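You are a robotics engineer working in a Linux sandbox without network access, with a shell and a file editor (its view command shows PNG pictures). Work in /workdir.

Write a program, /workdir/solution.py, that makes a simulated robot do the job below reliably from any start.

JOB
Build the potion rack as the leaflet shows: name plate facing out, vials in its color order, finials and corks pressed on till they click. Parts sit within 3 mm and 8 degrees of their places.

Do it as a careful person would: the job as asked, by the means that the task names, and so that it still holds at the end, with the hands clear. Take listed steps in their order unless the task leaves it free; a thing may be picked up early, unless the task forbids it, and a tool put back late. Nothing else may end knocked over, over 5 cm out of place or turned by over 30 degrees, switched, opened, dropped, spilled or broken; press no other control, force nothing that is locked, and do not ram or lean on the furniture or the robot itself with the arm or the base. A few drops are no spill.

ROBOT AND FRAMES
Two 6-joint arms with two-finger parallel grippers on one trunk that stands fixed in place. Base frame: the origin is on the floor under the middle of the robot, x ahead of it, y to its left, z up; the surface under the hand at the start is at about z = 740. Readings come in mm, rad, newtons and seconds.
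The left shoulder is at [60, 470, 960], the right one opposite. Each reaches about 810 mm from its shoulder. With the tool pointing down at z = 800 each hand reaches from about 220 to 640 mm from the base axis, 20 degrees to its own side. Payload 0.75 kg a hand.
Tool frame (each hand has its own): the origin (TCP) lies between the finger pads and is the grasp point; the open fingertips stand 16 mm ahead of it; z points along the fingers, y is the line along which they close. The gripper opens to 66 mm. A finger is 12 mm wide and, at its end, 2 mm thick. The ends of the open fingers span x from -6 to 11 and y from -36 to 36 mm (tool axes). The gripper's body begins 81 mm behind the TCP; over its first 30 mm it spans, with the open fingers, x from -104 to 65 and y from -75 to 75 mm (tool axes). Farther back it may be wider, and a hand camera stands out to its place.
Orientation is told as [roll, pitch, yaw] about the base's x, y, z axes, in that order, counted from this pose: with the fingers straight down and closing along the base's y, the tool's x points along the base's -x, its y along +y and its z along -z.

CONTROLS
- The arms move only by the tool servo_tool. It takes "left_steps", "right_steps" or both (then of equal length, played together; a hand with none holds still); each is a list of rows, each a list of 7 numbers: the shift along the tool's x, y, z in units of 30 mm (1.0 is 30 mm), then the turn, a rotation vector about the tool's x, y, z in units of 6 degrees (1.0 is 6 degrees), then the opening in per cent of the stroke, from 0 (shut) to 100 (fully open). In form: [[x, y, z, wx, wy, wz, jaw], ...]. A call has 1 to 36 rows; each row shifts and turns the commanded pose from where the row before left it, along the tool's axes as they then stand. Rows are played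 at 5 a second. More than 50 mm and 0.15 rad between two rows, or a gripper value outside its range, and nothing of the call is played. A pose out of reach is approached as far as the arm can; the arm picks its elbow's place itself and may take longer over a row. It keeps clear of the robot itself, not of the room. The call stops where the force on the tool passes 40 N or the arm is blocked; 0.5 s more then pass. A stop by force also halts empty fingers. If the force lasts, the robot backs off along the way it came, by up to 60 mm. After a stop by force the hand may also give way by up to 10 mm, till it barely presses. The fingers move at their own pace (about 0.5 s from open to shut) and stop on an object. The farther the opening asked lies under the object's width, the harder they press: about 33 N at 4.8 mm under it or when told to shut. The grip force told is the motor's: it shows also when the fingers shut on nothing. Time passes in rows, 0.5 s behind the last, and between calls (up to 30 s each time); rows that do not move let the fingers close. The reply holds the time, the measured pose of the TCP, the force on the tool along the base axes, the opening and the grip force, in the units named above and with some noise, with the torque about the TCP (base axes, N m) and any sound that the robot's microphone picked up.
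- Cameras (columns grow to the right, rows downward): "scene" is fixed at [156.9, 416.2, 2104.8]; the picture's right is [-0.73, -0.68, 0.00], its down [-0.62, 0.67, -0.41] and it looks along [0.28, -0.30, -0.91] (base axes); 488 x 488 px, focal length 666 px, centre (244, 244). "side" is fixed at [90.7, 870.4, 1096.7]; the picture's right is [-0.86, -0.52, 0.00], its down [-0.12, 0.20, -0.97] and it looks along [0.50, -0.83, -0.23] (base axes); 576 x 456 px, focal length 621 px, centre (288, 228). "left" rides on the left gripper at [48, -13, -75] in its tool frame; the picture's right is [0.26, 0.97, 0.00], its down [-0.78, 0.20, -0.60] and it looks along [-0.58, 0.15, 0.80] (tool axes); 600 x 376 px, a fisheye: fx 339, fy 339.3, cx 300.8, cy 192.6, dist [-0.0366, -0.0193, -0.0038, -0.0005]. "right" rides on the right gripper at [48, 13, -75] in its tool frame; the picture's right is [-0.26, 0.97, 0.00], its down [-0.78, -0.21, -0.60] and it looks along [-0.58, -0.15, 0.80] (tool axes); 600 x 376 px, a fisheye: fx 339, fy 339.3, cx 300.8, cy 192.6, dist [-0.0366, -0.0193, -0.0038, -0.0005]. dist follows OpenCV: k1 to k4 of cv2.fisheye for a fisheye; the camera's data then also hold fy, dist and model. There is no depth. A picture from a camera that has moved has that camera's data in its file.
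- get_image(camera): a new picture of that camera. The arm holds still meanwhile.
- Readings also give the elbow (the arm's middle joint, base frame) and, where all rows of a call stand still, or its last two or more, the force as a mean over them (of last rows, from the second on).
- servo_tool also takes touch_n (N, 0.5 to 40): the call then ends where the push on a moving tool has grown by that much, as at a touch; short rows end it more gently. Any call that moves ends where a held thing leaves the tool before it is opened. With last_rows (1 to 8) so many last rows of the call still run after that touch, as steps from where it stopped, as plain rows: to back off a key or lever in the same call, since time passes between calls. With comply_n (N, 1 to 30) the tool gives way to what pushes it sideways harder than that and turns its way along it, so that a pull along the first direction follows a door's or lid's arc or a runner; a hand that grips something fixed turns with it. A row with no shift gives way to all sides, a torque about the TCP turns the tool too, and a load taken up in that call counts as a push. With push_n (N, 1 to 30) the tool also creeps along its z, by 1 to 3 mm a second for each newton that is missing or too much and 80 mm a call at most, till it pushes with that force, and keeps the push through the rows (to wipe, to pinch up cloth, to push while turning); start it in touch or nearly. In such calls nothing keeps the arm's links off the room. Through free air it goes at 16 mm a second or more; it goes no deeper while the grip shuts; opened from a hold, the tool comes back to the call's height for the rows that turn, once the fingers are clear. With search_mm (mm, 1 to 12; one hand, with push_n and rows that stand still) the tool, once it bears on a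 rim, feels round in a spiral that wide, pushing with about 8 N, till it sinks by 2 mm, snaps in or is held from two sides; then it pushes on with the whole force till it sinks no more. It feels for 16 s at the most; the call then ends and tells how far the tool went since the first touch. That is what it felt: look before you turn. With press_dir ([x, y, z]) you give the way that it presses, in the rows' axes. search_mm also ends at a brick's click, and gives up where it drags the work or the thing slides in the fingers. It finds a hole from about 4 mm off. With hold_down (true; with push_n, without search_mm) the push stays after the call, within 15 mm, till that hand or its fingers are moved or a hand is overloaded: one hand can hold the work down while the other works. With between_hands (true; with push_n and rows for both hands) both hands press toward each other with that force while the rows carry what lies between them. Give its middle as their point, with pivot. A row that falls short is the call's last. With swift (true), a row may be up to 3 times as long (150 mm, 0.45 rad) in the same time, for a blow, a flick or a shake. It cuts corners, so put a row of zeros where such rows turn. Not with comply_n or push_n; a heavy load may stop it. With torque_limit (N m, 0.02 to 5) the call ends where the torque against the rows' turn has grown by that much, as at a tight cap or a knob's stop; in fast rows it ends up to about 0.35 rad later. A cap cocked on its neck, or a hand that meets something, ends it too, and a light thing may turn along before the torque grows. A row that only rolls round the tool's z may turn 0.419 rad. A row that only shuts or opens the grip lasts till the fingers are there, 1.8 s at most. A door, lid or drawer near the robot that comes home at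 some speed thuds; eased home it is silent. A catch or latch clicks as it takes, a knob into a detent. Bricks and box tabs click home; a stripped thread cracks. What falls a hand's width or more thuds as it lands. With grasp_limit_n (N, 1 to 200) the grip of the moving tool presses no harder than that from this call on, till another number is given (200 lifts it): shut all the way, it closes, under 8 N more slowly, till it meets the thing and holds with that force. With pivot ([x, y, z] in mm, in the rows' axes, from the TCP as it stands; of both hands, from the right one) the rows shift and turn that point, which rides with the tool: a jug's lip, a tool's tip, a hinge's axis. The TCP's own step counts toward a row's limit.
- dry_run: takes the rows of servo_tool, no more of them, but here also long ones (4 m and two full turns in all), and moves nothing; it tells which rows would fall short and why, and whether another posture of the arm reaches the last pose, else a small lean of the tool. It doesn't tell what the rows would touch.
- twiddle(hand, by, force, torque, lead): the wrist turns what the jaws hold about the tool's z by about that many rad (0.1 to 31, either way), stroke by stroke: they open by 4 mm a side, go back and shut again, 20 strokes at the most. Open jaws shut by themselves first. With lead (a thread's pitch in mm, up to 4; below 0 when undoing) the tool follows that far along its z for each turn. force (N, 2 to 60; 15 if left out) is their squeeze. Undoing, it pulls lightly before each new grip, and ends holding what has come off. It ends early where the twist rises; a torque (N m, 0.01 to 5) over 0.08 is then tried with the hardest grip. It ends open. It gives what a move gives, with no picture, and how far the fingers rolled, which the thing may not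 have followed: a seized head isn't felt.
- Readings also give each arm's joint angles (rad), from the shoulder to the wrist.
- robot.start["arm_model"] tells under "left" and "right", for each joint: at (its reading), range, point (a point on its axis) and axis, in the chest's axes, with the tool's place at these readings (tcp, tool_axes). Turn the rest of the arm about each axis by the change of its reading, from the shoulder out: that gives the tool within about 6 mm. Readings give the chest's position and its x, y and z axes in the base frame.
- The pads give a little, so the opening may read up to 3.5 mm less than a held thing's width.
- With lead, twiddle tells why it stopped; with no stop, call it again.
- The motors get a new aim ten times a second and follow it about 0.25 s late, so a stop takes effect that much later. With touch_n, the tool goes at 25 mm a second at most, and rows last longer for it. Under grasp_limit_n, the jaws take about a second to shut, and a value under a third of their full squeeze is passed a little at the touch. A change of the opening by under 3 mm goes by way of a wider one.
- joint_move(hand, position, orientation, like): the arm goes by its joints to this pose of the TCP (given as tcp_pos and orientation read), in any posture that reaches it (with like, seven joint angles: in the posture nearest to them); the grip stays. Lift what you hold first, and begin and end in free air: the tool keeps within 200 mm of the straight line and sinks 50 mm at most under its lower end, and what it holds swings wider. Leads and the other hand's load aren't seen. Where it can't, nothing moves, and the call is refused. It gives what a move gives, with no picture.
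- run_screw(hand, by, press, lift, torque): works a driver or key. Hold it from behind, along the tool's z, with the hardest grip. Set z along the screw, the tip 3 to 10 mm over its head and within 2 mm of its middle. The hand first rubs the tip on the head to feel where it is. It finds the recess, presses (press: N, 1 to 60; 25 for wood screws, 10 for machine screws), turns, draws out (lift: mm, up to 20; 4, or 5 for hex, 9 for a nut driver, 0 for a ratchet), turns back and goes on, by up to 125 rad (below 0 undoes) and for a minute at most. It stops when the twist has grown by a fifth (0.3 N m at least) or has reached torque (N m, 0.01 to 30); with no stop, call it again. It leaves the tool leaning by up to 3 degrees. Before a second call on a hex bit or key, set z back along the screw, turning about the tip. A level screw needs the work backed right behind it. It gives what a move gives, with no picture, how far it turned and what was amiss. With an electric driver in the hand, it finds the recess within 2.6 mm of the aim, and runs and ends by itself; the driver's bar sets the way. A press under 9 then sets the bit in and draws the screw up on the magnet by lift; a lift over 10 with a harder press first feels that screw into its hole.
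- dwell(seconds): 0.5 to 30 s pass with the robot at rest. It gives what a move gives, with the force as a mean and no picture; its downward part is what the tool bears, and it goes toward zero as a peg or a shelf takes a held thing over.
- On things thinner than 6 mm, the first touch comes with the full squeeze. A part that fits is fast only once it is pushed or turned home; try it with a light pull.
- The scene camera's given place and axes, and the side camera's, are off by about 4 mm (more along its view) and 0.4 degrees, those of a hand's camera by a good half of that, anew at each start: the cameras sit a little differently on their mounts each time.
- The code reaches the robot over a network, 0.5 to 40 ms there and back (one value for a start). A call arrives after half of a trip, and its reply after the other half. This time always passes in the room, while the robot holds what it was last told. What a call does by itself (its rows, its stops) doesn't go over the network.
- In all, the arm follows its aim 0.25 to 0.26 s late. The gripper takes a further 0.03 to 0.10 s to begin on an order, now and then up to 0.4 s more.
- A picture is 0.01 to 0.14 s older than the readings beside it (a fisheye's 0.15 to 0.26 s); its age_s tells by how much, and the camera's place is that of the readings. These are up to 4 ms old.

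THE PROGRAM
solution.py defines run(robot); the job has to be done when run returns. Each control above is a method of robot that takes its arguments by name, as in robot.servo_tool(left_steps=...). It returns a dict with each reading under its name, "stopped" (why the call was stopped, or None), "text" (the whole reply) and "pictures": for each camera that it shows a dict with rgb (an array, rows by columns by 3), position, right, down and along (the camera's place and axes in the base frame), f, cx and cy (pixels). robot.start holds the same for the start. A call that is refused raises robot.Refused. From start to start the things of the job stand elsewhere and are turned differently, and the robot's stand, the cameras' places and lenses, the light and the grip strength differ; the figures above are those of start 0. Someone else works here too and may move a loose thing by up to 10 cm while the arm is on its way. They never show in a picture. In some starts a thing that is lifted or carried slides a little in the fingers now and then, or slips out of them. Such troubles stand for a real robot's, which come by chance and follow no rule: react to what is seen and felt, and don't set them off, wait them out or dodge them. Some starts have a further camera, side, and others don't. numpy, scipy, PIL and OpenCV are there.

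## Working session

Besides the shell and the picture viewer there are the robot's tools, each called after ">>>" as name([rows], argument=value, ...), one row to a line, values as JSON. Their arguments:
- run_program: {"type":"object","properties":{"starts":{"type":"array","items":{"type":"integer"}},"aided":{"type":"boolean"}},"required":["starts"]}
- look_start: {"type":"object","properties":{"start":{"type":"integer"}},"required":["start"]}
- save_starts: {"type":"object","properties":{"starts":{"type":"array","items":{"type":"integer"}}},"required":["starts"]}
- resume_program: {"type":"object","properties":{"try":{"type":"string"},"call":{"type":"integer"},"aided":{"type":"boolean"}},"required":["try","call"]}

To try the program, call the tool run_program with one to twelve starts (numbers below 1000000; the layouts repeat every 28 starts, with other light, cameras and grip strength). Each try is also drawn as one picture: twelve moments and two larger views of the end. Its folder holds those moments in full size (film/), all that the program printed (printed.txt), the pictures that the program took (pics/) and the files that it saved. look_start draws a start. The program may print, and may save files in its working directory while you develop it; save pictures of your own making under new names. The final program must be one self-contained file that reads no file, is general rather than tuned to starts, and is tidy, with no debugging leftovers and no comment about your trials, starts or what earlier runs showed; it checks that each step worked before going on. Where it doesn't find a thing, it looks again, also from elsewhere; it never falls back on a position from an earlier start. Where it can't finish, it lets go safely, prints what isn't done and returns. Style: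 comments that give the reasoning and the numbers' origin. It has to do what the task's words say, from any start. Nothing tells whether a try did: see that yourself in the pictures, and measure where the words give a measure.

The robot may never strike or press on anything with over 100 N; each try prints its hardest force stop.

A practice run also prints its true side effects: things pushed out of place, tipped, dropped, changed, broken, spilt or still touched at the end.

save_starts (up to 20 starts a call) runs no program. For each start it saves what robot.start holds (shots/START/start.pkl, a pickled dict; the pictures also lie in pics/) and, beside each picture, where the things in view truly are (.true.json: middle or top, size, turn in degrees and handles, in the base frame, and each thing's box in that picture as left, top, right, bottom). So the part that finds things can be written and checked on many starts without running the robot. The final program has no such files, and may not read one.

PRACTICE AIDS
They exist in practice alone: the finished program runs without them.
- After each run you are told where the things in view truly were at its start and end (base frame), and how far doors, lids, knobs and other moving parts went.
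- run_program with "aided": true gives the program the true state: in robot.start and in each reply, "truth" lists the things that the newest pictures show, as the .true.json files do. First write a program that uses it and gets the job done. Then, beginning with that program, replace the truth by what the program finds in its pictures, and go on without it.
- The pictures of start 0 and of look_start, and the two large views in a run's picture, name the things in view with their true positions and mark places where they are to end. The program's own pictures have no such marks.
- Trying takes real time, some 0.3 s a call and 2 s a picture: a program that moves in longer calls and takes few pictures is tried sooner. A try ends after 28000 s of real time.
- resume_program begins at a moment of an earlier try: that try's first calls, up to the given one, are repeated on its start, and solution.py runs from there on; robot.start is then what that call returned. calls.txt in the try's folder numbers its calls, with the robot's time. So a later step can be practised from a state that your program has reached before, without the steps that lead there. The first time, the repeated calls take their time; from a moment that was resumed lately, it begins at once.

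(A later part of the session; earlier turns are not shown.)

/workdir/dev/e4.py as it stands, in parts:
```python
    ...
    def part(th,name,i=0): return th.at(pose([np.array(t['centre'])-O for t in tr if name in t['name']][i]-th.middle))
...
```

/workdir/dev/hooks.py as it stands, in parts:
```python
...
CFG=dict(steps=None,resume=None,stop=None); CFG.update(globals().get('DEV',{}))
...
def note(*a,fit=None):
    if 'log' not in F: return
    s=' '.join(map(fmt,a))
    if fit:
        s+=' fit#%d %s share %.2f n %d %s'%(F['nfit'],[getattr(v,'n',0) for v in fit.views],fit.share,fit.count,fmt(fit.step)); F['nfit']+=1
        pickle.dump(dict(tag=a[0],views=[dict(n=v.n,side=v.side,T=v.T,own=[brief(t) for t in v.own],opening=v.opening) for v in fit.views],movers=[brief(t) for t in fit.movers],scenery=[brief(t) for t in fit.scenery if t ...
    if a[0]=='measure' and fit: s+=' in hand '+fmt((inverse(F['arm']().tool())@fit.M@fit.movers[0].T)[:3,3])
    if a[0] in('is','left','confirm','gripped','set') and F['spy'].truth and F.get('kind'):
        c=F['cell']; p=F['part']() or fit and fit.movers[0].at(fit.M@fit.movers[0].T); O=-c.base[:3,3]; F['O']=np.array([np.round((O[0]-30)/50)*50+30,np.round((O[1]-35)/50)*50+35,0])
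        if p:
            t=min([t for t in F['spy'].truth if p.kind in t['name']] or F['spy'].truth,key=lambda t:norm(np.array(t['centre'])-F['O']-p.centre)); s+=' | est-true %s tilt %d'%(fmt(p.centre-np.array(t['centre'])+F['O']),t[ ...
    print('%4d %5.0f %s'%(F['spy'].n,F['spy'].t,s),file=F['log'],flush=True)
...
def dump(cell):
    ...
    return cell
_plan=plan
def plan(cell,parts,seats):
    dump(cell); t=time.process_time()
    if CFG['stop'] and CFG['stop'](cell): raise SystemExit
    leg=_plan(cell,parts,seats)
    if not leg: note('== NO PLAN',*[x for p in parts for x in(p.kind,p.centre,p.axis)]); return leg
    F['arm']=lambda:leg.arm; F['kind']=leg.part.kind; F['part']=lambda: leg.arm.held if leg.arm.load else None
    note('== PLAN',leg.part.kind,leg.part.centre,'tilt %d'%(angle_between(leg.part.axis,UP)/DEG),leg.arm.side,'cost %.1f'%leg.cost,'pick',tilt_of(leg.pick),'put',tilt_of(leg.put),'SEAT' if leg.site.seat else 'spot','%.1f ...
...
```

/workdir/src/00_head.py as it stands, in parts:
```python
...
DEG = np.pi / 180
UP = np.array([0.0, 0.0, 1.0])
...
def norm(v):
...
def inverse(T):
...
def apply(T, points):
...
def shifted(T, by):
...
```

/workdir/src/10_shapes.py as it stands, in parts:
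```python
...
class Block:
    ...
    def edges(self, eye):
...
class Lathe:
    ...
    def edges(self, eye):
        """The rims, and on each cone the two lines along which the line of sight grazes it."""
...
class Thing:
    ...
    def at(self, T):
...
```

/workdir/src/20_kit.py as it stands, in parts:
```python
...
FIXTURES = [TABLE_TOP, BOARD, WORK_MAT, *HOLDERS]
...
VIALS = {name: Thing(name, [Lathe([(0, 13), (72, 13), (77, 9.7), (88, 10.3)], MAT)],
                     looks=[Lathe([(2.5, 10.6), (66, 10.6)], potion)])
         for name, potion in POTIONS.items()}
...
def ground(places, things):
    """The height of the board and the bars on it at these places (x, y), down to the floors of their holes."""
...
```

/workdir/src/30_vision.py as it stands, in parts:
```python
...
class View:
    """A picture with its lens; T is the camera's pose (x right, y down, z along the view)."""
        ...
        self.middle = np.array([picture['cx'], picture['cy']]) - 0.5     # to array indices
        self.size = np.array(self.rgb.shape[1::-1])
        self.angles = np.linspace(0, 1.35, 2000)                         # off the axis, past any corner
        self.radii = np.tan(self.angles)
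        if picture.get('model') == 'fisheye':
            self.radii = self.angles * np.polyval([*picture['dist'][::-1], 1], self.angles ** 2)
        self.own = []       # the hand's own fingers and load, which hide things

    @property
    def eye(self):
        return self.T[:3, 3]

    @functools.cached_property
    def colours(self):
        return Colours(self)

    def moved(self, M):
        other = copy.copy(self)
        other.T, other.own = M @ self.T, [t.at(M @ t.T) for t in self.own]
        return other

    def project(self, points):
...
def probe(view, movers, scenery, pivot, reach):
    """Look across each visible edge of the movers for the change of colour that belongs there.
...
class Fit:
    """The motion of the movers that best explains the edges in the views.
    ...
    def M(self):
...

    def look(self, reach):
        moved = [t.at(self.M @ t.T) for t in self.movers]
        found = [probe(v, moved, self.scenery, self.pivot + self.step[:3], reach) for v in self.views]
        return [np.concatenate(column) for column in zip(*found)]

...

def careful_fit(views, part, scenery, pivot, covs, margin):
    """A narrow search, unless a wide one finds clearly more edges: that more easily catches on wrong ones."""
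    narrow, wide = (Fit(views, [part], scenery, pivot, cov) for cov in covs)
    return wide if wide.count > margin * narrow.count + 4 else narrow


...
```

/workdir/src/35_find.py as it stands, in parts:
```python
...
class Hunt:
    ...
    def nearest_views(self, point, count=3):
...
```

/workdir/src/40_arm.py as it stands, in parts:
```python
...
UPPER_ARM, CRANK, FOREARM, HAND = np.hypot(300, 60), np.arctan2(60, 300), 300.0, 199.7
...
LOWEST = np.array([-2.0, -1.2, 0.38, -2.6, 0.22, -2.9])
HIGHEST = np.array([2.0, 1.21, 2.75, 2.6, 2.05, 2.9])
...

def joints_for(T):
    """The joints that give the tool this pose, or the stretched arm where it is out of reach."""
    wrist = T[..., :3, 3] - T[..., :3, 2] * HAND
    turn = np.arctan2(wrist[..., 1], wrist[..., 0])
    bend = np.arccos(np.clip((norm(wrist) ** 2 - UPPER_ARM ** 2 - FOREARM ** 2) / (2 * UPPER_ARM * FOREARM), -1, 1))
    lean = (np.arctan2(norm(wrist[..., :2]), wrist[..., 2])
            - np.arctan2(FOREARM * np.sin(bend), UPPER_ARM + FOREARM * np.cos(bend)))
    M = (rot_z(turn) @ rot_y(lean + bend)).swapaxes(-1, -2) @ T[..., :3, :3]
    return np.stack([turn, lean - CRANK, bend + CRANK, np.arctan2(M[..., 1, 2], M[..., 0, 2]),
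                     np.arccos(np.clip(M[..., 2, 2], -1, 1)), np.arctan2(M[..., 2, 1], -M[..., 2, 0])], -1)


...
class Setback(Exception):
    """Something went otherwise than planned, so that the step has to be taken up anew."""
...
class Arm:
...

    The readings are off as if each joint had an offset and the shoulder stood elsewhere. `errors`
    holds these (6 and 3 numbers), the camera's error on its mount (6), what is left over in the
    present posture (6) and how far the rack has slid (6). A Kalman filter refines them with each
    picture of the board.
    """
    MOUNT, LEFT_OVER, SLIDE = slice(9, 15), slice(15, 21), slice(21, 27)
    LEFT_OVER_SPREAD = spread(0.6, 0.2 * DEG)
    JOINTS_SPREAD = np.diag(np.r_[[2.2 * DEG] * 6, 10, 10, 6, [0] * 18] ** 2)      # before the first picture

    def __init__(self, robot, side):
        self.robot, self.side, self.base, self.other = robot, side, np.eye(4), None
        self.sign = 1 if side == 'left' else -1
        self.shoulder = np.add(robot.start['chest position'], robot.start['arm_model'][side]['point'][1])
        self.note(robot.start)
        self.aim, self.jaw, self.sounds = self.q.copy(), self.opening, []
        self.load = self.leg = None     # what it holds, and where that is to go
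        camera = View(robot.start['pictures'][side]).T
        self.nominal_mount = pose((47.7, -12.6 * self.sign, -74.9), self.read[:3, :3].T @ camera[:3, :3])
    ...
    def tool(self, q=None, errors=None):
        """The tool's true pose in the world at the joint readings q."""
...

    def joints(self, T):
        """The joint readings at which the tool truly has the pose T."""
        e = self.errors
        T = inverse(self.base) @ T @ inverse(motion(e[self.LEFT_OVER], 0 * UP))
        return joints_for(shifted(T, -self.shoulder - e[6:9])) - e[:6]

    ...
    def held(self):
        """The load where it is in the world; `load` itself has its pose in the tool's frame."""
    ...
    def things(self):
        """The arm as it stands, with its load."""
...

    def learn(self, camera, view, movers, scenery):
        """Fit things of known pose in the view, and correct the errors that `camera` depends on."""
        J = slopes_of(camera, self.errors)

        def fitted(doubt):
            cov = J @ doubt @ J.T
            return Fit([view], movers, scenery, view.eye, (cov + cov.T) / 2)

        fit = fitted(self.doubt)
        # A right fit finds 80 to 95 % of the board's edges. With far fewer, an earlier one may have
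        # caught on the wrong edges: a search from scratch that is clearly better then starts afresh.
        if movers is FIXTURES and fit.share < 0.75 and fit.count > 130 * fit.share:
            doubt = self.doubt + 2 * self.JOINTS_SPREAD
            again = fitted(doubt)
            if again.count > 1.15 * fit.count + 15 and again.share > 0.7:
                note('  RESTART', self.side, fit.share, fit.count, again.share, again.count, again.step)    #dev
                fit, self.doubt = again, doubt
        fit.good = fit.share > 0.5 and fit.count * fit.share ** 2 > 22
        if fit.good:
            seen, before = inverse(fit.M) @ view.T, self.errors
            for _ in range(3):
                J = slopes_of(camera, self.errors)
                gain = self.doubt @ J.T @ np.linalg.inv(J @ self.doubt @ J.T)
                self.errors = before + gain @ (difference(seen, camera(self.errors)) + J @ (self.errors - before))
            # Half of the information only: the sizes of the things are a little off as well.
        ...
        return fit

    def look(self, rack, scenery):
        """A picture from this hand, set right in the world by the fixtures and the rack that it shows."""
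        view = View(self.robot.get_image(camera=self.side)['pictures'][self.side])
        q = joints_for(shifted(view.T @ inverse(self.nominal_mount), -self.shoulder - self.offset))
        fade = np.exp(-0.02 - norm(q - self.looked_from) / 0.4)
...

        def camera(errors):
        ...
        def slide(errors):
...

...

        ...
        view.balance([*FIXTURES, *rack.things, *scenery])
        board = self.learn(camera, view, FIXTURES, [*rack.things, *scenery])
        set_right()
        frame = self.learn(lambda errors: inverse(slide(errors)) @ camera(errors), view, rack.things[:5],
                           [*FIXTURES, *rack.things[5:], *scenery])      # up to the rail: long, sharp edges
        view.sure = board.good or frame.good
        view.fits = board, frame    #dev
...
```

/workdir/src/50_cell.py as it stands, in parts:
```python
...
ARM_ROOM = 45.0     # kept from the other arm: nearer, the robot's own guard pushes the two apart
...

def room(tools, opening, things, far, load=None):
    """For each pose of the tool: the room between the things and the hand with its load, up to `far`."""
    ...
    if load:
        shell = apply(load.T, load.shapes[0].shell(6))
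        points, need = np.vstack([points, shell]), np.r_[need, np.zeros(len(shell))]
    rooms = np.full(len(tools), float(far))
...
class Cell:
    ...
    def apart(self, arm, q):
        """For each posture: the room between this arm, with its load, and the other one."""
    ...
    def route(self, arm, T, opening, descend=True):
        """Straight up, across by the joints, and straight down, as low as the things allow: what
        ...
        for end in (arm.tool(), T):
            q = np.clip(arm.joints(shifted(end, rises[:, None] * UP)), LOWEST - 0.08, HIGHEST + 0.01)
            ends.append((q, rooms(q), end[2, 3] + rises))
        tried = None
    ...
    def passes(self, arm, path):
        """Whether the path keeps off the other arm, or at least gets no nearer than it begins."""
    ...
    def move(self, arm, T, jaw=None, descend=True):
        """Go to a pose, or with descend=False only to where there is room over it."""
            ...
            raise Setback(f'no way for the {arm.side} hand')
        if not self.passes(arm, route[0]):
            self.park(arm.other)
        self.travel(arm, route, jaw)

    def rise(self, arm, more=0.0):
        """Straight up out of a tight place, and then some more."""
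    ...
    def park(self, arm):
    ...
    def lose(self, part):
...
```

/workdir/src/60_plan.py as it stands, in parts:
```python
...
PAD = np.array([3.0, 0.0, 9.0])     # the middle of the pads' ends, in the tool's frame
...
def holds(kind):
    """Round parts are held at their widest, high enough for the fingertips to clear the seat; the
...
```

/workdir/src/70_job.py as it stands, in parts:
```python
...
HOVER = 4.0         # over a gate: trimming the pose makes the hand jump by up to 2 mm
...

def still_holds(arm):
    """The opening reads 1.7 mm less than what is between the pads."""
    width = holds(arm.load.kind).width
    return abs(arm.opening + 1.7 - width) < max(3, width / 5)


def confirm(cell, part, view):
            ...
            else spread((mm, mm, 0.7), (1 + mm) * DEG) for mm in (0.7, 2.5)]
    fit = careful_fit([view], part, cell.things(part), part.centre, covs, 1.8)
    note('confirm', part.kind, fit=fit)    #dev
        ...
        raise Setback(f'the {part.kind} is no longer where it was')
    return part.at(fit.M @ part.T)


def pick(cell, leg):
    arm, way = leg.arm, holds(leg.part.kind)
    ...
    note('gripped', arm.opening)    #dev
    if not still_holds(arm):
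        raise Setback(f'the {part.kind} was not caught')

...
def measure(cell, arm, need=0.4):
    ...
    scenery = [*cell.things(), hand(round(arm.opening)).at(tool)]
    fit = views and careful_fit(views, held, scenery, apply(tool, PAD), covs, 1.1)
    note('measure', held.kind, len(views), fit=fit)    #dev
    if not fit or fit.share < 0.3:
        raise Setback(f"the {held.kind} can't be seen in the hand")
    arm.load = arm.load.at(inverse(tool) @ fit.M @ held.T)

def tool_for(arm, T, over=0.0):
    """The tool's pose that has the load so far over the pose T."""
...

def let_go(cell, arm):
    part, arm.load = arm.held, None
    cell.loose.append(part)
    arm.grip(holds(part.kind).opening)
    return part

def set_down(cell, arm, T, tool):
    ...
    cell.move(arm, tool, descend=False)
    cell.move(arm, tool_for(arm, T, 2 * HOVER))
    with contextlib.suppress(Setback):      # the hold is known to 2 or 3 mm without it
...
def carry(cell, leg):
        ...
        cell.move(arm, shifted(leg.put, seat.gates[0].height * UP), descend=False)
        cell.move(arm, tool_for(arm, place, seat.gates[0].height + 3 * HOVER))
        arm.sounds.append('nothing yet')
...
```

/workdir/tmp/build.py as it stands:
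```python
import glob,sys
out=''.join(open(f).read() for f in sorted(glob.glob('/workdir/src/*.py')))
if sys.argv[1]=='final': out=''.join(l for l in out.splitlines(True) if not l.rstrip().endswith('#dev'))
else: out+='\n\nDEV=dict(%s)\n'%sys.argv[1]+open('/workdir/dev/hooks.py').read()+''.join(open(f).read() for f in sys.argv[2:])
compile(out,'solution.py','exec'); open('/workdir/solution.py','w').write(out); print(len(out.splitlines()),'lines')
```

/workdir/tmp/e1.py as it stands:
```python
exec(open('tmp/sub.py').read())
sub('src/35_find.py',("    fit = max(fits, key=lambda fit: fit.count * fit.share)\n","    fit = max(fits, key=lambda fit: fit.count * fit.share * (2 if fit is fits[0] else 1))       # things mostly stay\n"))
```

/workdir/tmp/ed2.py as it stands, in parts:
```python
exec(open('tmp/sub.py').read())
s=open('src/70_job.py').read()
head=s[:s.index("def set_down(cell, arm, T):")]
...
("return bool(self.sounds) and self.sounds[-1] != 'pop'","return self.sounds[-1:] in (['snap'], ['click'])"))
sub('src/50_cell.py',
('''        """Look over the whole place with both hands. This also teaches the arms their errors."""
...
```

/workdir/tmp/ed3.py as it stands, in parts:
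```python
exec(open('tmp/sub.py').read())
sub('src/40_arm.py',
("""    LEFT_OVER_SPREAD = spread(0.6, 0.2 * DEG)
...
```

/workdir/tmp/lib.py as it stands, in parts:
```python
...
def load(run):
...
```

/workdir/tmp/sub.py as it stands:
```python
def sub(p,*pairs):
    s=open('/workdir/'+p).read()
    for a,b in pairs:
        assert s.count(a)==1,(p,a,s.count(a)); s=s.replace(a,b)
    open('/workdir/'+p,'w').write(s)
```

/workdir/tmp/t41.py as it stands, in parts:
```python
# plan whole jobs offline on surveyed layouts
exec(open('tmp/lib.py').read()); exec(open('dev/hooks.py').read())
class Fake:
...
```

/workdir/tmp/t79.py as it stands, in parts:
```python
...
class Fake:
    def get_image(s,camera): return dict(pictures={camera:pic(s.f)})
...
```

```bash
cd /workdir && rm -rf src_bak4 && cp -r src src_bak4 && cat > tmp/ed1.py <<'E'
exec(open('tmp/sub.py').read())
sub('src/30_vision.py',
('''    def look(self, reach):
        moved = [t.at(self.M @ t.T) for t in self.movers]
        found = [probe(v, moved, self.scenery, self.pivot + self.step[:3], reach) for v in self.views]''',
'''    @property
    def moved(self):
        return [t.at(self.M @ t.T) for t in self.movers]

    def look(self, reach):
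        found = [probe(v, self.moved, self.scenery, self.pivot + self.step[:3], reach) for v in self.views]'''),
('''def careful_fit(views, part, scenery, pivot, covs, margin):
    """A narrow search, unless a wide one finds clearly more edges: that more easily catches on wrong ones."""
    narrow, wide = (Fit(views, [part], scenery, pivot, cov) for cov in covs)
    return wide if wide.count > margin * narrow.count + 4 else narrow
''','''def careful_fit(views, guesses, scenery, pivot, margin):
    """The fit of a part from the first guess (pose and cov), unless a later, bolder one finds clearly
    more edges: those more easily catch on wrong ones."""
    fits = [Fit(views, [part], scenery, pivot, cov) for part, cov in guesses]
    return functools.reduce(lambda best, fit: fit if fit.count > margin * best.count + 4 else best, fits)
'''))
sub('src/40_arm.py',
('''def joints_for(T):
    """The joints that give the tool this pose, or the stretched arm where it is out of reach."""''',
'''def joints_for(T, elbow=CRANK):
    """The joints that give the tool this pose; where it is out of reach, the elbow is as straight as allowed."""'''),
('''    lean = (np.arctan2(norm(wrist[..., :2]), wrist[..., 2])''','''    bend = np.maximum(bend, elbow - CRANK)
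    lean = (np.arctan2(norm(wrist[..., :2]), wrist[..., 2])'''),
('''    def joints(self, T):
        """The joint readings at which the tool truly has the pose T."""''','''    def joints(self, T, elbow=0.0):
        """The joint readings at which the tool truly has the pose T, with the elbow's at least `elbow`."""'''),
('''-self.shoulder - e[6:9])) - e[:6]''','''-self.shoulder - e[6:9]), elbow + e[2]) - e[:6]'''),
('''    def learn(self, camera, view, movers, scenery):
        """Fit things of known pose in the view, and correct the errors that `camera` depends on."""''',
'''    def learn(self, camera, view, movers, scenery, usual=0.0, wider=None):
        """Fit things of known pose in the view, and correct the errors that `camera` depends on.

        If less than the `usual` share of their edges is found, the errors may be larger than was
        thought: a search with `wider` more doubt then counts if it is clearly better."""'''),
('''        # A right fit finds 80 to 95 % of the board's edges. With far fewer, an earlier one may have
        # caught on the wrong edges: a search from scratch that is clearly better then starts afresh.
        if movers is FIXTURES and fit.share < 0.75 and fit.count > 130 * fit.share:
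            doubt = self.doubt + 2 * self.JOINTS_SPREAD
            again = fitted(doubt)
            if again.count > 1.15 * fit.count + 15 and again.share > 0.7:
                note('  RESTART', self.side, fit.share, fit.count, again.share, again.count, again.step)    #dev
                fit, self.doubt = again, doubt
''','''        if fit.share < usual and fit.count > 130 * fit.share:
            again = fitted(self.doubt + wider)
            if again.count > 1.15 * fit.count + 15 and again.share > usual - 0.05:
                note('  RESTART', self.side, len(movers), fit.share, fit.count, again.share, again.count, again.step)    #dev
                fit, self.doubt = again, self.doubt + wider
'''),
('''      # before the first picture
''','''      # before the first picture
    SHOVE_SPREAD = np.diag(np.r_[[0] * 21, 8, 8, 0, 0, 0, 3 * DEG] ** 2)           # when something has hit the rack
'''),
('''        view = View(self.robot.get_image(camera=self.side)['pictures'][self.side])
        q = joints''','''        # A picture is a quarter of a second old, and a far stretched arm swings on after its move.
        rested = self.robot.dwell(seconds=0.5)
        for arm in (self, self.other):
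            arm.note(rested)
        view = View(self.robot.get_image(camera=self.side)['pictures'][self.side])
        q = joints'''),
('''        board = self.learn(camera, view, FIXTURES, [*rack.things, *scenery])
''','''        # A right fit finds 80 to 99 % of the board's edges, and 55 to 95 % of the rack's.
        board = self.learn(camera, view, FIXTURES, [*rack.things, *scenery], 0.75, 2 * self.JOINTS_SPREAD)
'''),
('''        frame = self.learn(lambda errors: inverse(slide(errors)) @ camera(errors), view, rack.things[:5],
                           [*FIXTURES, *rack.things[5:], *scenery])      # up to the rail: long, sharp edges
''','''        sharp, others = rack.things[:5], rack.things[5:]        # up to the rail, the parts have long, sharp edges
        frame = self.learn(lambda errors: inverse(slide(errors)) @ camera(errors), view, sharp,
                           [*FIXTURES, *others, *scenery], 0.55, self.SHOVE_SPREAD)
'''))
sub('src/50_cell.py',
('''def room(tools, opening, things, far, load=None):''','''def slack(part):
    """How far a part may slide out of the fingers and still be held: a vial, till its lip catches."""
    return 22.0 * (part.kind in VIALS)


def room(tools, opening, things, far, load=None):'''),
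('''        shell = apply(load.T, load.shapes[0].shell(6))
''','''        shell = load.shapes[0].shell(6)
        shell = apply(load.T, np.vstack([shell, shell[shell[:, 2] < slack(load)] - slack(load) * UP]))
'''),
('''            q = np.clip(arm.joints(shifted(end, rises[:, None] * UP)), LOWEST - 0.08, HIGHEST + 0.01)
''','''            # Past the first 20 mm the hand rather comes inwards than stretches: out of a straight elbow it lurches.
            elbow = min(arm.joints(shifted(end, 20 * UP))[2], 0.5)
            q = np.clip(arm.joints(shifted(end, rises[:, None] * UP), elbow), LOWEST - 0.08, HIGHEST + 0.01)
'''),
('''        if not self.passes(arm, route[0]):
            self.park(arm.other)
''','''        # At a new place of work, the other arm needs room to get up and look.
        hemmed = norm((T - arm.tool())[:2, 3]) > 60 and self.apart(arm, arm.joints(T)[None]) < 1.9 * ARM_ROOM
        if hemmed or not self.passes(arm, route[0]):
            self.park(arm.other)
'''))
sub('src/70_job.py',
('''def still_holds(arm):
    """The opening reads 1.7 mm less than what is between the pads."""
    width = holds(arm.load.kind).width
    return abs(arm.opening + 1.7 - width) < max(3, width / 5)
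''','''def still_holds(arm):
    """The plate, the thinnest part, keeps the opening at 3.9 mm."""
    return arm.opening > 2
'''),
('''    fit = careful_fit([view], part, cell.things(part), part.centre, covs, 1.8)''','''    fit = careful_fit([view], [(part, cov) for cov in covs], cell.things(part), part.centre, 1.8)'''),
('''    return part.at(fit.M @ part.T)


def pick''','''    return fit.moved[0]


def pick'''),
('''    if not still_holds(arm):
        raise Setback(f'the {part.kind} was not caught')''','''    if abs(arm.opening + 1.7 - way.width) > max(3, 0.16 * way.width):       # the pads give by 1.7 mm
        cell.lose(let_go(cell, arm))
        raise Setback(f'the {part.kind} was not caught')'''),
('''    fit = views and careful_fit(views, held, scenery, apply(tool, PAD), covs, 1.1)
''','''    guesses = [(held, cov) for cov in covs]
    if slack(held):
        guesses.append((held.at(shifted(held.T, -slack(held) * held.axis)), covs[1]))
    fit = views and careful_fit(views, guesses, scenery, apply(tool, PAD), 1.1)
'''),
('''arm.load.at(inverse(tool) @ fit.M @ held.T)''','''arm.load.at(inverse(tool) @ fit.moved[0].T)'''),
('''    cell.move(arm, tool_for(arm, T, 2 * HOVER))''','''    cell.move(arm, tool_for(arm, T, 2 * HOVER + slack(arm.load)))'''),
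('''    let_go(cell, arm)
    cell.rise(arm)


def inspect''','''    # However high the hand has stopped, the part ends on the ground.
    arm.load = arm.load.at(inverse(arm.tool()) @ shifted(arm.held.T, (T[2, 3] - arm.held.T[2, 3]) * UP))
    let_go(cell, arm)
    cell.rise(arm)


def inspect'''),
('''            return part.at(fit.M @ part.T)
    return None''','''            return fit.moved[0]
    return None'''),
('''seat.gates[0].height + 3 * HOVER))''','''seat.gates[0].height + 3 * HOVER + slack(arm.load)))'''))
sub('dev/hooks.py',
('''_plan=plan
def plan(cell,parts,seats):
    dump(cell); t=time.process_time()
    if CFG['stop'] and CFG['stop'](cell): raise SystemExit
    leg=_plan(cell,parts,seats)
    if not leg: note('== NO PLAN',*[x for p in parts for x in(p.kind,p.centre,p.axis)]); return leg
''','''_next_leg=next_leg
def next_leg(cell,seats):
    dump(cell); t=time.process_time()
    if CFG['stop'] and CFG['stop'](cell): raise SystemExit
    try: leg=_next_leg(cell,seats)
    except Setback: note('== NO PLAN',*[x for p in cell.lost for x in(p.kind,p.centre,p.axis)]); raise
'''),
("fit.M@fit.movers[0].T)[:3,3])\n    if a[0] in","fit.moved[0].T)[:3,3])\n    if a[0] in"))
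E
python3 tmp/ed1.py && grep -n "careful_fit\|_plan\b\|fit.M @" src/*.py tmp/t41.py | cut -c1-150; python3 tmp/build.py "setbacks=8"; cat src/00_head.py
```

```text
src/30_vision.py:200:def careful_fit(views, guesses, scenery, pivot, margin):
src/35_find.py:186:    return thing.at(fit.M @ thing.T) if fit.share > 0.4 else thing
src/35_find.py:232:    fits = [careful_fit(hunt.nearest_views(thing.centre), thing, things, thing.centre, covs, 1.2)
src/35_find.py:235:    return part.at(fit.M @ fit.movers[0].T) if fit.share > 0.5 and fit.count > 30 else None
src/70_job.py:45:    fit = careful_fit([view], [(part, cov) for cov in covs], cell.things(part), part.centre, 1.8)
src/70_job.py:110:    fit = views and careful_fit(views, guesses, scenery, apply(tool, PAD), 1.1)
tmp/t41.py:17:            leg=rescue(cell,[x.part for l in undone(cell).values() for x in l]); out+=['   rescue']*bool(leg); leg=leg or _plan(cell,[p 
2258 lines
"""Build the potion rack: name plate, posts, rail, finials, vials, corks.

All lengths are mm and all angles rad, unless a name or a comment says degrees.
"World" is the frame of the work board: its origin lies under the middle of the rack base's
row of holes, x points away from the robot, y to its left, and z is the height over the floor.
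"""
import collections
import contextlib
import copy
import functools
import itertools
import re

import cv2
import numpy as np
from scipy.spatial.transform import Rotation

DEG = np.pi / 180
UP = np.array([0.0, 0.0, 1.0])


# ---------------------------------------------------------------------------------------------
# Poses, as 4 x 4 matrices
# ---------------------------------------------------------------------------------------------

def norm(v):
    return np.linalg.norm(v, axis=-1)


def unit(v):
    v = np.asarray(v, float)
    return v / (norm(v)[..., None] + 1e-12)


def angle_between(a, b):
    return float(np.arccos(np.clip(unit(a) @ unit(b), -1, 1)))


def wrap(a):
    return (a + np.pi) % (2 * np.pi) - np.pi


def rot_about(axis, a):
    """The rotation about a coordinate axis; like the next few, it takes arrays of angles or poses too."""
    i, j, R = (axis + 1) % 3, (axis + 2) % 3, np.zeros((*np.shape(a), 3, 3))
    R[..., axis, axis], R[..., i, i], R[..., j, j], R[..., j, i], R[..., i, j] = 1, np.cos(a), np.cos(a), np.sin(a), -np.sin(a)
    return R


rot_x, rot_y, rot_z = (functools.partial(rot_about, axis) for axis in range(3))


def rot(vector):
    return cv2.Rodrigues(np.array(vector, float))[0]


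def rot_vector(R):
    return Rotation.from_matrix(R).as_rotvec()


def pose(position=(0, 0, 0), R=np.eye(3)):
    T = np.zeros((*np.broadcast_shapes(np.shape(position)[:-1], R.shape[:-2]), 4, 4))
    T[..., :3, :3], T[..., :3, 3], T[..., 3, 3] = R, position, 1
    return T


def turned(R):
    return pose(R=R)


def inverse(T):
    return pose(-T[:3, :3].T @ T[:3, 3], T[:3, :3].T)


def apply(T, points):
    moved = np.asarray(points, float) @ T[..., :3, :3].swapaxes(-1, -2)
    return moved + (T[:3, 3] if T.ndim == 2 else T[..., None, :3, 3])


def shifted(T, by):
    return pose(T[..., :3, 3] + by, T[..., :3, :3])


def motion(step, pivot):
    """The rigid motion that turns by step[3:] about the pivot and then shifts by step[:3]."""
    R = rot(step[3:])
    return pose(pivot + step[:3] - R @ pivot, R)


def difference(A, B):
    """Shift and rotation vector that take pose B to pose A."""
    return np.r_[A[:3, 3] - B[:3, 3], rot_vector(A[:3, :3] @ B[:3, :3].T)]


def turn_onto(a, b):
    """The smallest rotation that takes direction a to direction b."""
    axis = np.cross(a, b)
    return rot(unit(axis if norm(axis) > 1e-9 else np.cross(a, (0.3, 0.9, 0.1))) * angle_between(a, b))


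def spread(shift, turn):
    """Covariance of a pose from its standard deviations along and about x, y, z."""
    return np.diag(np.r_[np.broadcast_to(shift, 3), np.broadcast_to(turn, 3)] ** 2 + 1e-10)
```

```bash
cd /workdir && cat src/35_find.py; cat tmp/t41.py
```

```text
# ---------------------------------------------------------------------------------------------
# Finding loose parts by their colours
# ---------------------------------------------------------------------------------------------

class Colours:
    """A view at half its resolution, to weigh where it shows a material that nothing known explains."""

    def __init__(self, view):
        self.tints = tint(cv2.resize(view.rgb, None, fx=0.5, fy=0.5, interpolation=cv2.INTER_AREA))
        self.rays = view.rays(np.indices(self.tints.shape[:2])[::-1].reshape(2, -1).T * 2 + 0.5).astype(np.float32)
        self.eye, self.own, self.known = view.eye, view.own, {}

    def likelihood(self, material):
        if material not in self.known:
            self.known[material] = material.likelihood(self.tints)
        return self.known[material]

    def drawn(self, thing):
        """The pixels that show a thing, how far it is there, and whether dark (a shaded side, a hole)."""
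        if thing not in self.known:
            depth, colour, _ = trace([thing], self.eye, self.rays)
            pixels = np.nonzero(np.isfinite(depth))[0]
            dark = (colour[pixels].sum(1) < 260) & isinstance(thing.looks[0], Block)
            self.known[thing] = pixels, depth[pixels].astype(np.float32), dark
        return self.known[thing]

    def evidence(self, material, things):
        """Per pixel: +1 for the material to -1 against it, and the distance to the known things."""
        materials = [CLUTTER, *(thing.material for thing in (*things, *self.own))]
        layers = np.zeros((3, len(self.rays)), np.float32) + np.float32([[5000], [0], [0]])
        for index, (pixels, depth, dark) in enumerate(map(self.drawn, (*things, *self.own)), 1):
            front = depth < layers[0, pixels]
            layers[:, pixels[front]] = depth[front], dark[front], np.full(front.sum(), index)
        depth, dark, which = layers.reshape(3, *self.tints.shape[:2])
        which = which.astype(int)
        shown = {m: np.array([n is m for n in materials], np.float32)[which] for m in materials}
        shown[DARK_WOOD] = np.maximum(shown.get(DARK_WOOD, 0), dark)
        known = sum(cv2.dilate(where, np.ones((3, 3))) * self.likelihood(m) for m, where in shown.items())
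        other = sum(0.15 * self.likelihood(m) for m in (CLUTTER, *POTIONS.values()) if m is not material)
        own = self.likelihood(material)
        own, known, other = np.array([own, known, other]) / (own + known + other)
        # At a thing's border the colours mix; such pixels speak neither for it nor against it.
        value = own - known - other * (1 - cv2.dilate(own, np.ones((3, 3))))
        # The leaflet has the kit's own colours printed on it.
        return np.dstack([np.minimum(value, 1 - 0.8 * shown.get(PAPER, 0)), cv2.erode(depth, np.ones((2, 2)))])


@functools.cache
def outlines(shape, count=60):
    """For each 6 degrees between a lathe's axis and the eye: points that evenly cover its outline,
    with the eye towards +x, and that outline's area."""
    middle, size = shape.corners.mean(0), norm(np.ptp(shape.corners, axis=0))
    scatter = (np.outer(np.arange(4000), (0.754878, 0.569840)) % 1 - 0.5) * size
    points, areas = [], []
    for R in map(rot_y, np.arange(0, 181, 6) * DEG):
        eye = middle + 2000 * R[:, 2]
        rays = unit(middle + scatter @ R[:, :2].T - eye)
        depth = shape.hit(eye, rays, UP)[0]
        hits = np.nonzero(np.isfinite(depth))[0]
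        points.append(eye + rays[hits[:count]] * depth[hits[:count], None])
        areas.append(size ** 2 * len(hits) / len(rays))
    return np.array(points), np.array(areas)


def resting_height(part, centres, axes, middle, things):
    """The height of a round part's point `middle` when the part is let down onto the fixtures."""
    z, r = part.shapes[0].profile[1:-1].T
    rims = centres[..., None, :] + (z - middle[2])[:, None] * axes[..., None, :]
    return centres[..., 2] + (ground(rims, things) + r * norm(axes[..., None, :2]) - rims[..., 2]).max(-1)


class Hunt:
    """Looks for one kind of part in some views, in front of the known things."""

    def __init__(self, part, views, things):
        self.part, self.things = part, things
        self.views = [(view, view.colours.evidence(part.material, things)) for view in views]
        self.look = part.looks[0]
        self.middle = self.look.corners.mean(0)

    @staticmethod
    def weigh(view, evidence, points):
        """The evidence at these points, and its weight: none where hidden, less from afar."""
        pixels, distance = view.project(points), norm(points - view.eye)
        value, depth = np.moveaxis(interpolate(evidence, (pixels - 0.5) / 2), -1, 0)
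        return value, (view.inside(pixels) & (depth > distance - 8)) * np.minimum((250 / distance) ** 2, 1.5)

    def nearest_views(self, point, count=3):
        return [view for view, _ in sorted(self.views, key=lambda view: -self.weigh(*view, point[None])[1])[:count]]

    def support(self, centres, axes, views=None):
        """For each pose: the area (mm^2) that speaks for it less that against it, and the sum of both."""
        points, areas = outlines(self.look)
        total = np.zeros((2, len(centres)))
        for view, evidence in views or self.views:
            sight = unit(view.eye - centres)
            index = np.arccos(np.clip((sight * axes).sum(1), -1, 1)) / (6 * DEG)
            side = unit(np.cross(axes, sight) + 1e-9)
            frames = np.stack([np.cross(side, axes), side, axes], 1)
            value, weight = self.weigh(view, evidence,
                                       centres[:, None] + (points[np.rint(index).astype(int)] - self.middle) @ frames)
            total += np.interp(index, np.arange(len(areas)), areas) * (np.array([value, abs(value)]) * weight).mean(2)
        return total

    def agreement(self, thing):
        """From +1, where all that is seen of the thing has its colour, to -1; and how many views' worth is seen."""
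        gain, seen = self.support(apply(thing.T, [self.middle]), thing.axis[None])[:, 0]
        return gain / (seen + 1e-9), seen / outlines(self.look)[1].mean()

    def seeds(self, count, around=None, within=np.inf):
        """The most promising places, on the ground or (for tall parts) a little over it."""
        places = np.stack(np.meshgrid(np.arange(TABLE_EDGE, 300, 4), np.arange(-520, 521, 4), indexing='ij'), -1)
        floor = ground(places, self.things)
        scores, layers = [], [np.dstack([places, floor + h]) for h in {12, max(12, self.middle[2])}]
        for points in layers:
            value, weight = np.moveaxis([self.weigh(*view, points) for view in self.views], 1, 0)
            scores.append(cv2.GaussianBlur((value * weight).sum(0) / (weight.sum(0) + 0.4), (0, 0), 1))
        score, points = np.max(scores, 0), np.choose(np.argmax(scores, 0)[..., None], layers)
        score[norm(places - (0 if around is None else around[:2])) > within] = -1
        peaks = (score == cv2.dilate(score, np.ones((7, 7)))) & (score > 0)
        points = points[peaks][np.argsort(-score[peaks])]
        return points[np.min([thing.distance(points) for thing in self.things], 0) > 2][:count]

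    def pose_near(self, seed):
        """The best pose near a place, with its score: chains of random steps climb from several guesses.
        The first chain stays upright and the second on its head."""
        rng, length = np.random.default_rng(0), np.ptp(self.look.corners[:, 2])
        views = sorted(self.views, key=lambda view: -self.weigh(*view, seed + 15 * np.eye(3))[1].sum())[:6]

        def score(centres, axes):
            """Lifts the poses out of the ground. One that floats counts for less: it has to lie on some part."""
            rest = resting_height(self.part, centres, axes, self.middle, self.things)
            centres[..., 2] = np.maximum(centres[..., 2], rest - 0.5)
            gain, seen = self.support(centres.reshape(-1, 3), axes.reshape(-1, 3), views).reshape(2, *rest.shape)
            # A slanting pose bends to the picture's flaws, so it has to be clearly better than a standing one.
            return gain - seen * (0.04 * np.clip(centres[..., 2] - rest - 1, 0, 6) + 0.06 * (axes[..., 2] < 1))

        axes = unit(rng.standard_normal((400, 3)) * (1, 1, 0.6))
        centres = seed + axes * rng.uniform(-0.4, 0.4, (400, 1)) * length + rng.normal(0, 2.5, (400, 3))
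        centres[::2, 2] = TABLE_Z
        best = np.argsort(-score(centres, axes))[:5]
        centres, axes = np.vstack([seed, seed, centres[best]]), np.vstack([UP, -UP, axes[best]])
        for turn, size in enumerate(np.geomspace(4, 0.4, 12)):
            noise = rng.standard_normal((2, len(axes), 24, 3)) * size * np.linspace(0, 1.3, 24)[:, None]
            trials, leans = centres[:, None] + noise[0], unit(axes[:, None] + noise[1] * 2.5 / length)
            trials[:2, :, 2], leans[:2] = TABLE_Z, np.array([[UP], [-UP]])
            scores = score(trials, leans)
            pick = np.arange(len(axes)), scores.argmax(1)
            centres, axes, scores = trials[pick], leans[pick], scores[pick]
            if turn == 4:       # the worst free chain goes on from the best one, end for end
                worst, top = 2 + scores[2:].argmin(), 2 + scores[2:].argmax()
                centres[worst], axes[worst] = centres[top], -axes[top]
        scores[1] += 0.05 * abs(scores[1]) if self.part.kind == 'cork' else -np.inf
        k = scores.argmax()
        R = turn_onto(UP, axes[k])
        thing = self.part.at(pose(centres[k] + 0.5 * (k < 2) * UP - R @ self.middle, R))
        return scores[k], self.neck_up(thing) if thing.kind in POTIONS and k > 1 else thing

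    def neck_up(self, vial):
        """The potion looks the same from both ends. The clear neck is the end that is higher,
        that isn't inside something else, and that shows greener than what lies beside it."""
        other = vial.at(vial.T @ pose(2 * self.middle, rot_y(np.pi)))
        votes = []
        for thing in (vial, other):
            neck, sums = apply(thing.T, np.outer(np.linspace(72, 86, 8), UP)), np.zeros(2)
            for view, evidence in self.views:
                side = unit(np.cross(thing.axis, view.eye - neck[0]))
                points = neck[:, None] + np.outer((-19, -16, -7, -3, 3, 7, 16, 19), side)
                warmth = tint(view.sample(view.project(points)))[..., 0]
                weight = self.weigh(view, evidence, points)[1].min() * norm(np.cross(thing.axis, unit(view.eye - neck[0])))
                beside = [np.median(warmth[:, :2]), np.median(warmth[:, 6:])]
                if abs(beside[0] - beside[1]) < 0.04:
                    sums += weight * np.array([np.clip(np.mean(beside) - np.median(warmth[:, 2:6]), -0.05, 0.08), 1])
            room = min(t.distance(neck).min() for t in self.things)
            votes.append(sums[0] / (sums[1] + 0.5) / 0.02 + 6 * thing.axis[2] + 0.4 * min(room - 5, 0))
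        return (vial, other)[np.argmax(votes)]


def sharpened(thing, views, things):
    """The thing with its pose fitted to the edges in the views; one that stands stays standing."""
    stands = abs(thing.axis[2]) > 0.9999
    fit = Fit(views, [thing], things, thing.centre,
              spread((1.5, 1.5, 0), 0) if stands else spread(1.2, 1.5 / thing.radius))
    return thing.at(fit.M @ thing.T) if fit.share > 0.4 else thing


def find_parts(wanted, views, things, around=None, within=np.inf):
    """As many of the wanted round parts as the views clearly show, besides the known things."""
    found = []
    for part, count in collections.Counter(wanted).items():
        hunt = Hunt(part, views, [*things, *found])
        guesses = sorted(map(hunt.pose_near, hunt.seeds(count + 2, around, within)), key=lambda guess: -guess[0])
        for _, thing in guesses:
            # What is taken explains its pixels, so that they can't count for a second guess.
            agreement, seen = hunt.agreement(thing)
            apart = all(t.distance(thing.centre) > 3 for t in hunt.things)
            if count and apart and agreement > 0.2 and seen > 0.5:
                found.append(sharpened(thing, hunt.nearest_views(thing.centre), hunt.things))
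                hunt, count = Hunt(part, views, [*things, *found]), count - 1
    return found


def level_guess(hunt, seeds):
    """The level pose near one of the seeds in which the plate or the rail covers most of its colour."""
    part, rng = hunt.part, np.random.default_rng(0)
    shell = part.shapes[0].shell(7)
    # Points a little inside it, off the holes and the label.
    points = part.middle + (shell - part.middle) * np.maximum(1 - 1.5 / (part.corners.max(0) - part.middle), 0)
    labels = [shape.distance(points) < 1 for shape in part.looks[1:]]
    points = points[(part.shapes[0].distance(points) < 0) & ~np.any(labels, 0)]
    points, best = points[::len(points) // 150 + 1], np.c_[seeds[:, :2], np.zeros(len(seeds))]
    for size in np.geomspace(1, 0.02, 14):
        steps = size * rng.standard_normal((500, 3)) * (part.radius / 2, part.radius / 2, 1.5)
        trials = np.vstack([best, best[rng.integers(0, len(best), 500)] + steps])
        poses = pose(trials * (1, 1, 0), rot_z(wrap(2 * trials[:, 2]) / 2))
        poses[:, 2, 3] = ground(apply(poses, shell[::3]), hunt.things).max(1)
        score = sum(np.prod(hunt.weigh(*view, apply(poses, points)), 0).mean(1) for view in hunt.views)
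        best = trials[np.argsort(-score)[:20]]
    return poses[score.argmax()]


def find_block(part, views, things, around=None, within=np.inf):
    """The plate or the rail, if it is seen where it last was or resting the right way up elsewhere."""
    hunt, guesses = Hunt(part, views, things), [part.T]
    seeds = hunt.seeds(6, around, within)
    if len(seeds):      # only the edges tell the plate's face with the label from its back
        T = level_guess(hunt, seeds)
        guesses += [T @ turned(rot_z(a * np.pi)) for a in range(len(part.looks))]
    covs = [spread(size, size * DEG) for size in (0.7, 3)]
    fits = [careful_fit(hunt.nearest_views(thing.centre), thing, things, thing.centre, covs, 1.2)
            for thing in map(part.at, guesses)]
    fit = max(fits, key=lambda fit: fit.count * fit.share * (2 if fit is fits[0] else 1))       # things mostly stay
    return part.at(fit.M @ fit.movers[0].T) if fit.share > 0.5 and fit.count > 30 else None


def find_leaflet(views):
    """The leaflet's pose: its margin is white, and the table just in front of it and beside it is not."""
    rim = np.array([(0, y, 3) for y in range(-200, 201, 20)]
                   + [(0, y, z) for y in (-206, 206) for z in range(10, 200, 15)], float)
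    beyond = np.where(rim[:, 2:] > 5, rim * (1, 219 / 206, 1), rim - (8, 0, 4))
    rng, best = np.random.default_rng(0), np.zeros((1, 3))
    maps = [(view, view.colours.evidence(PAPER, [*FIXTURES, BASE, *BASKETS])) for view in views]
    for size in np.geomspace(1, 0.03, 9):
        trials = best[rng.integers(0, len(best), 500)] + size * rng.standard_normal((500, 3)) * (30, 50, 8 * DEG)
        poses = [motion(np.r_[x, y, 0, 0, 0, yaw], LEAFLET.T[:3, 3]) @ LEAFLET.T for x, y, yaw in trials]
        score = 0
        for sign, points in ((1, rim), (-1, beyond)):
            points = np.array([apply(T, points) for T in poses])
            for view in maps:
                value, weight = Hunt.weigh(*view, points)
                score += sign * (value * (weight > 0)).sum(1)
        best = trials[np.argsort(-score)[:15]]
    return LEAFLET.at(poses[score.argmax()])
# plan whole jobs offline on surveyed layouts
exec(open('tmp/lib.py').read()); exec(open('dev/hooks.py').read())
class Fake:
    def __init__(s,st): s.start=st
def offline(s):
    st=start(s%28); cell=Cell(Fake(st)); cell.base=cell.arms[0].base=cell.arms[1].base=pose(-origin(s)); cell.furniture.append(TRUNK.at(cell.base)); found=pickle.load(open(f'tmp/found{s}.pkl','rb'))
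    cell.furniture.append(LEAFLET.at(found[0][1])); cell.loose+=[ROUND[k].at(T) for k,T in found[1:]]; cell.lost=[]
    return cell
if __name__=='__main__':
  for s in map(int,sys.argv[1:]):
    cell=offline(s); t00=time.time(); out=[]; n=0
    for name,seats in STEPS.items():
        free=list(seats); kind=seats[0].part.kind
        for _ in range(20):
            if not free: break
            t=time.time()
            leg=rescue(cell,[x.part for l in undone(cell).values() for x in l]); out+=['   rescue']*bool(leg); leg=leg or _plan(cell,[p for p in cell.loose if p.kind==kind],free); n+=1
            if not leg: out.append(f'   !! no plan {kind} '+str([(fmt(p.centre),fmt(p.axis)) for p in cell.loose if p.kind==kind])); break
            if leg.cost>4 or not leg.site.seat: out.append(f'  {leg.part.kind:7s}{fmt(leg.part.centre):22s} T{angle_between(leg.part.axis,UP)/DEG:3.0f} {leg.arm.side[0]} c{leg.cost:4.1f} {tilt_of(leg.pick).split("] ")[1]:10s} -> {tilt_of(leg.put):32s} {"SEAT" if leg.site.seat else "T%d"%(angle_between(leg.site.part.axis,UP)/DEG)} {time.time()-t:.1f}s')
            cell.loose.remove(leg.part)
            if leg.site.seat: cell.rack.built.append(leg.site.seat.part); free=[f for f in free if f is not leg.site.seat]
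            else: cell.loose.append(leg.site.part)
    print(s,s%28,origin(s),n,'legs %.0fs'%(time.time()-t00)); print('\n'.join(out))
```

```bash
cd /workdir && cat > tmp/ed2.py <<'E'
exec(open('tmp/sub.py').read())
sub('src/50_cell.py',
('''            # Past the first 20 mm the hand rather comes inwards than stretches: out of a straight elbow it lurches.
            elbow = min(arm.joints(shifted(end, 20 * UP))[2], 0.5)
            q = np.clip(arm.joints(shifted(end, rises[:, None] * UP), elbow), LOWEST - 0.08, HIGHEST + 0.01)
''','''            poses = shifted(end, rises[:, None] * UP)
            # Where there is room, the hand rather comes inwards than stretches: out of a straight elbow it lurches.
            elbows = np.where(room(poses, opening, things, 10, arm.load) < 9, 0.3, 0.5)
            q = np.clip(arm.joints(poses, elbows), LOWEST - 0.08, HIGHEST + 0.01)
'''))
sub('src/35_find.py',
('''careful_fit(hunt.nearest_views(thing.centre), thing, things, thing.centre, covs, 1.2)''','''careful_fit(hunt.nearest_views(thing.centre), [(thing, cov) for cov in covs], things, thing.centre, 1.2)'''),
('part.at(fit.M @ fit.movers[0].T) if','fit.moved[0] if'),
('return thing.at(fit.M @ thing.T) if','return fit.moved[0] if'))
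sub('tmp/t41.py',('leg or _plan(','leg or plan('))
E
python3 tmp/ed2.py && python3 tmp/build.py "setbacks=8"
```

```text
2259 lines
```

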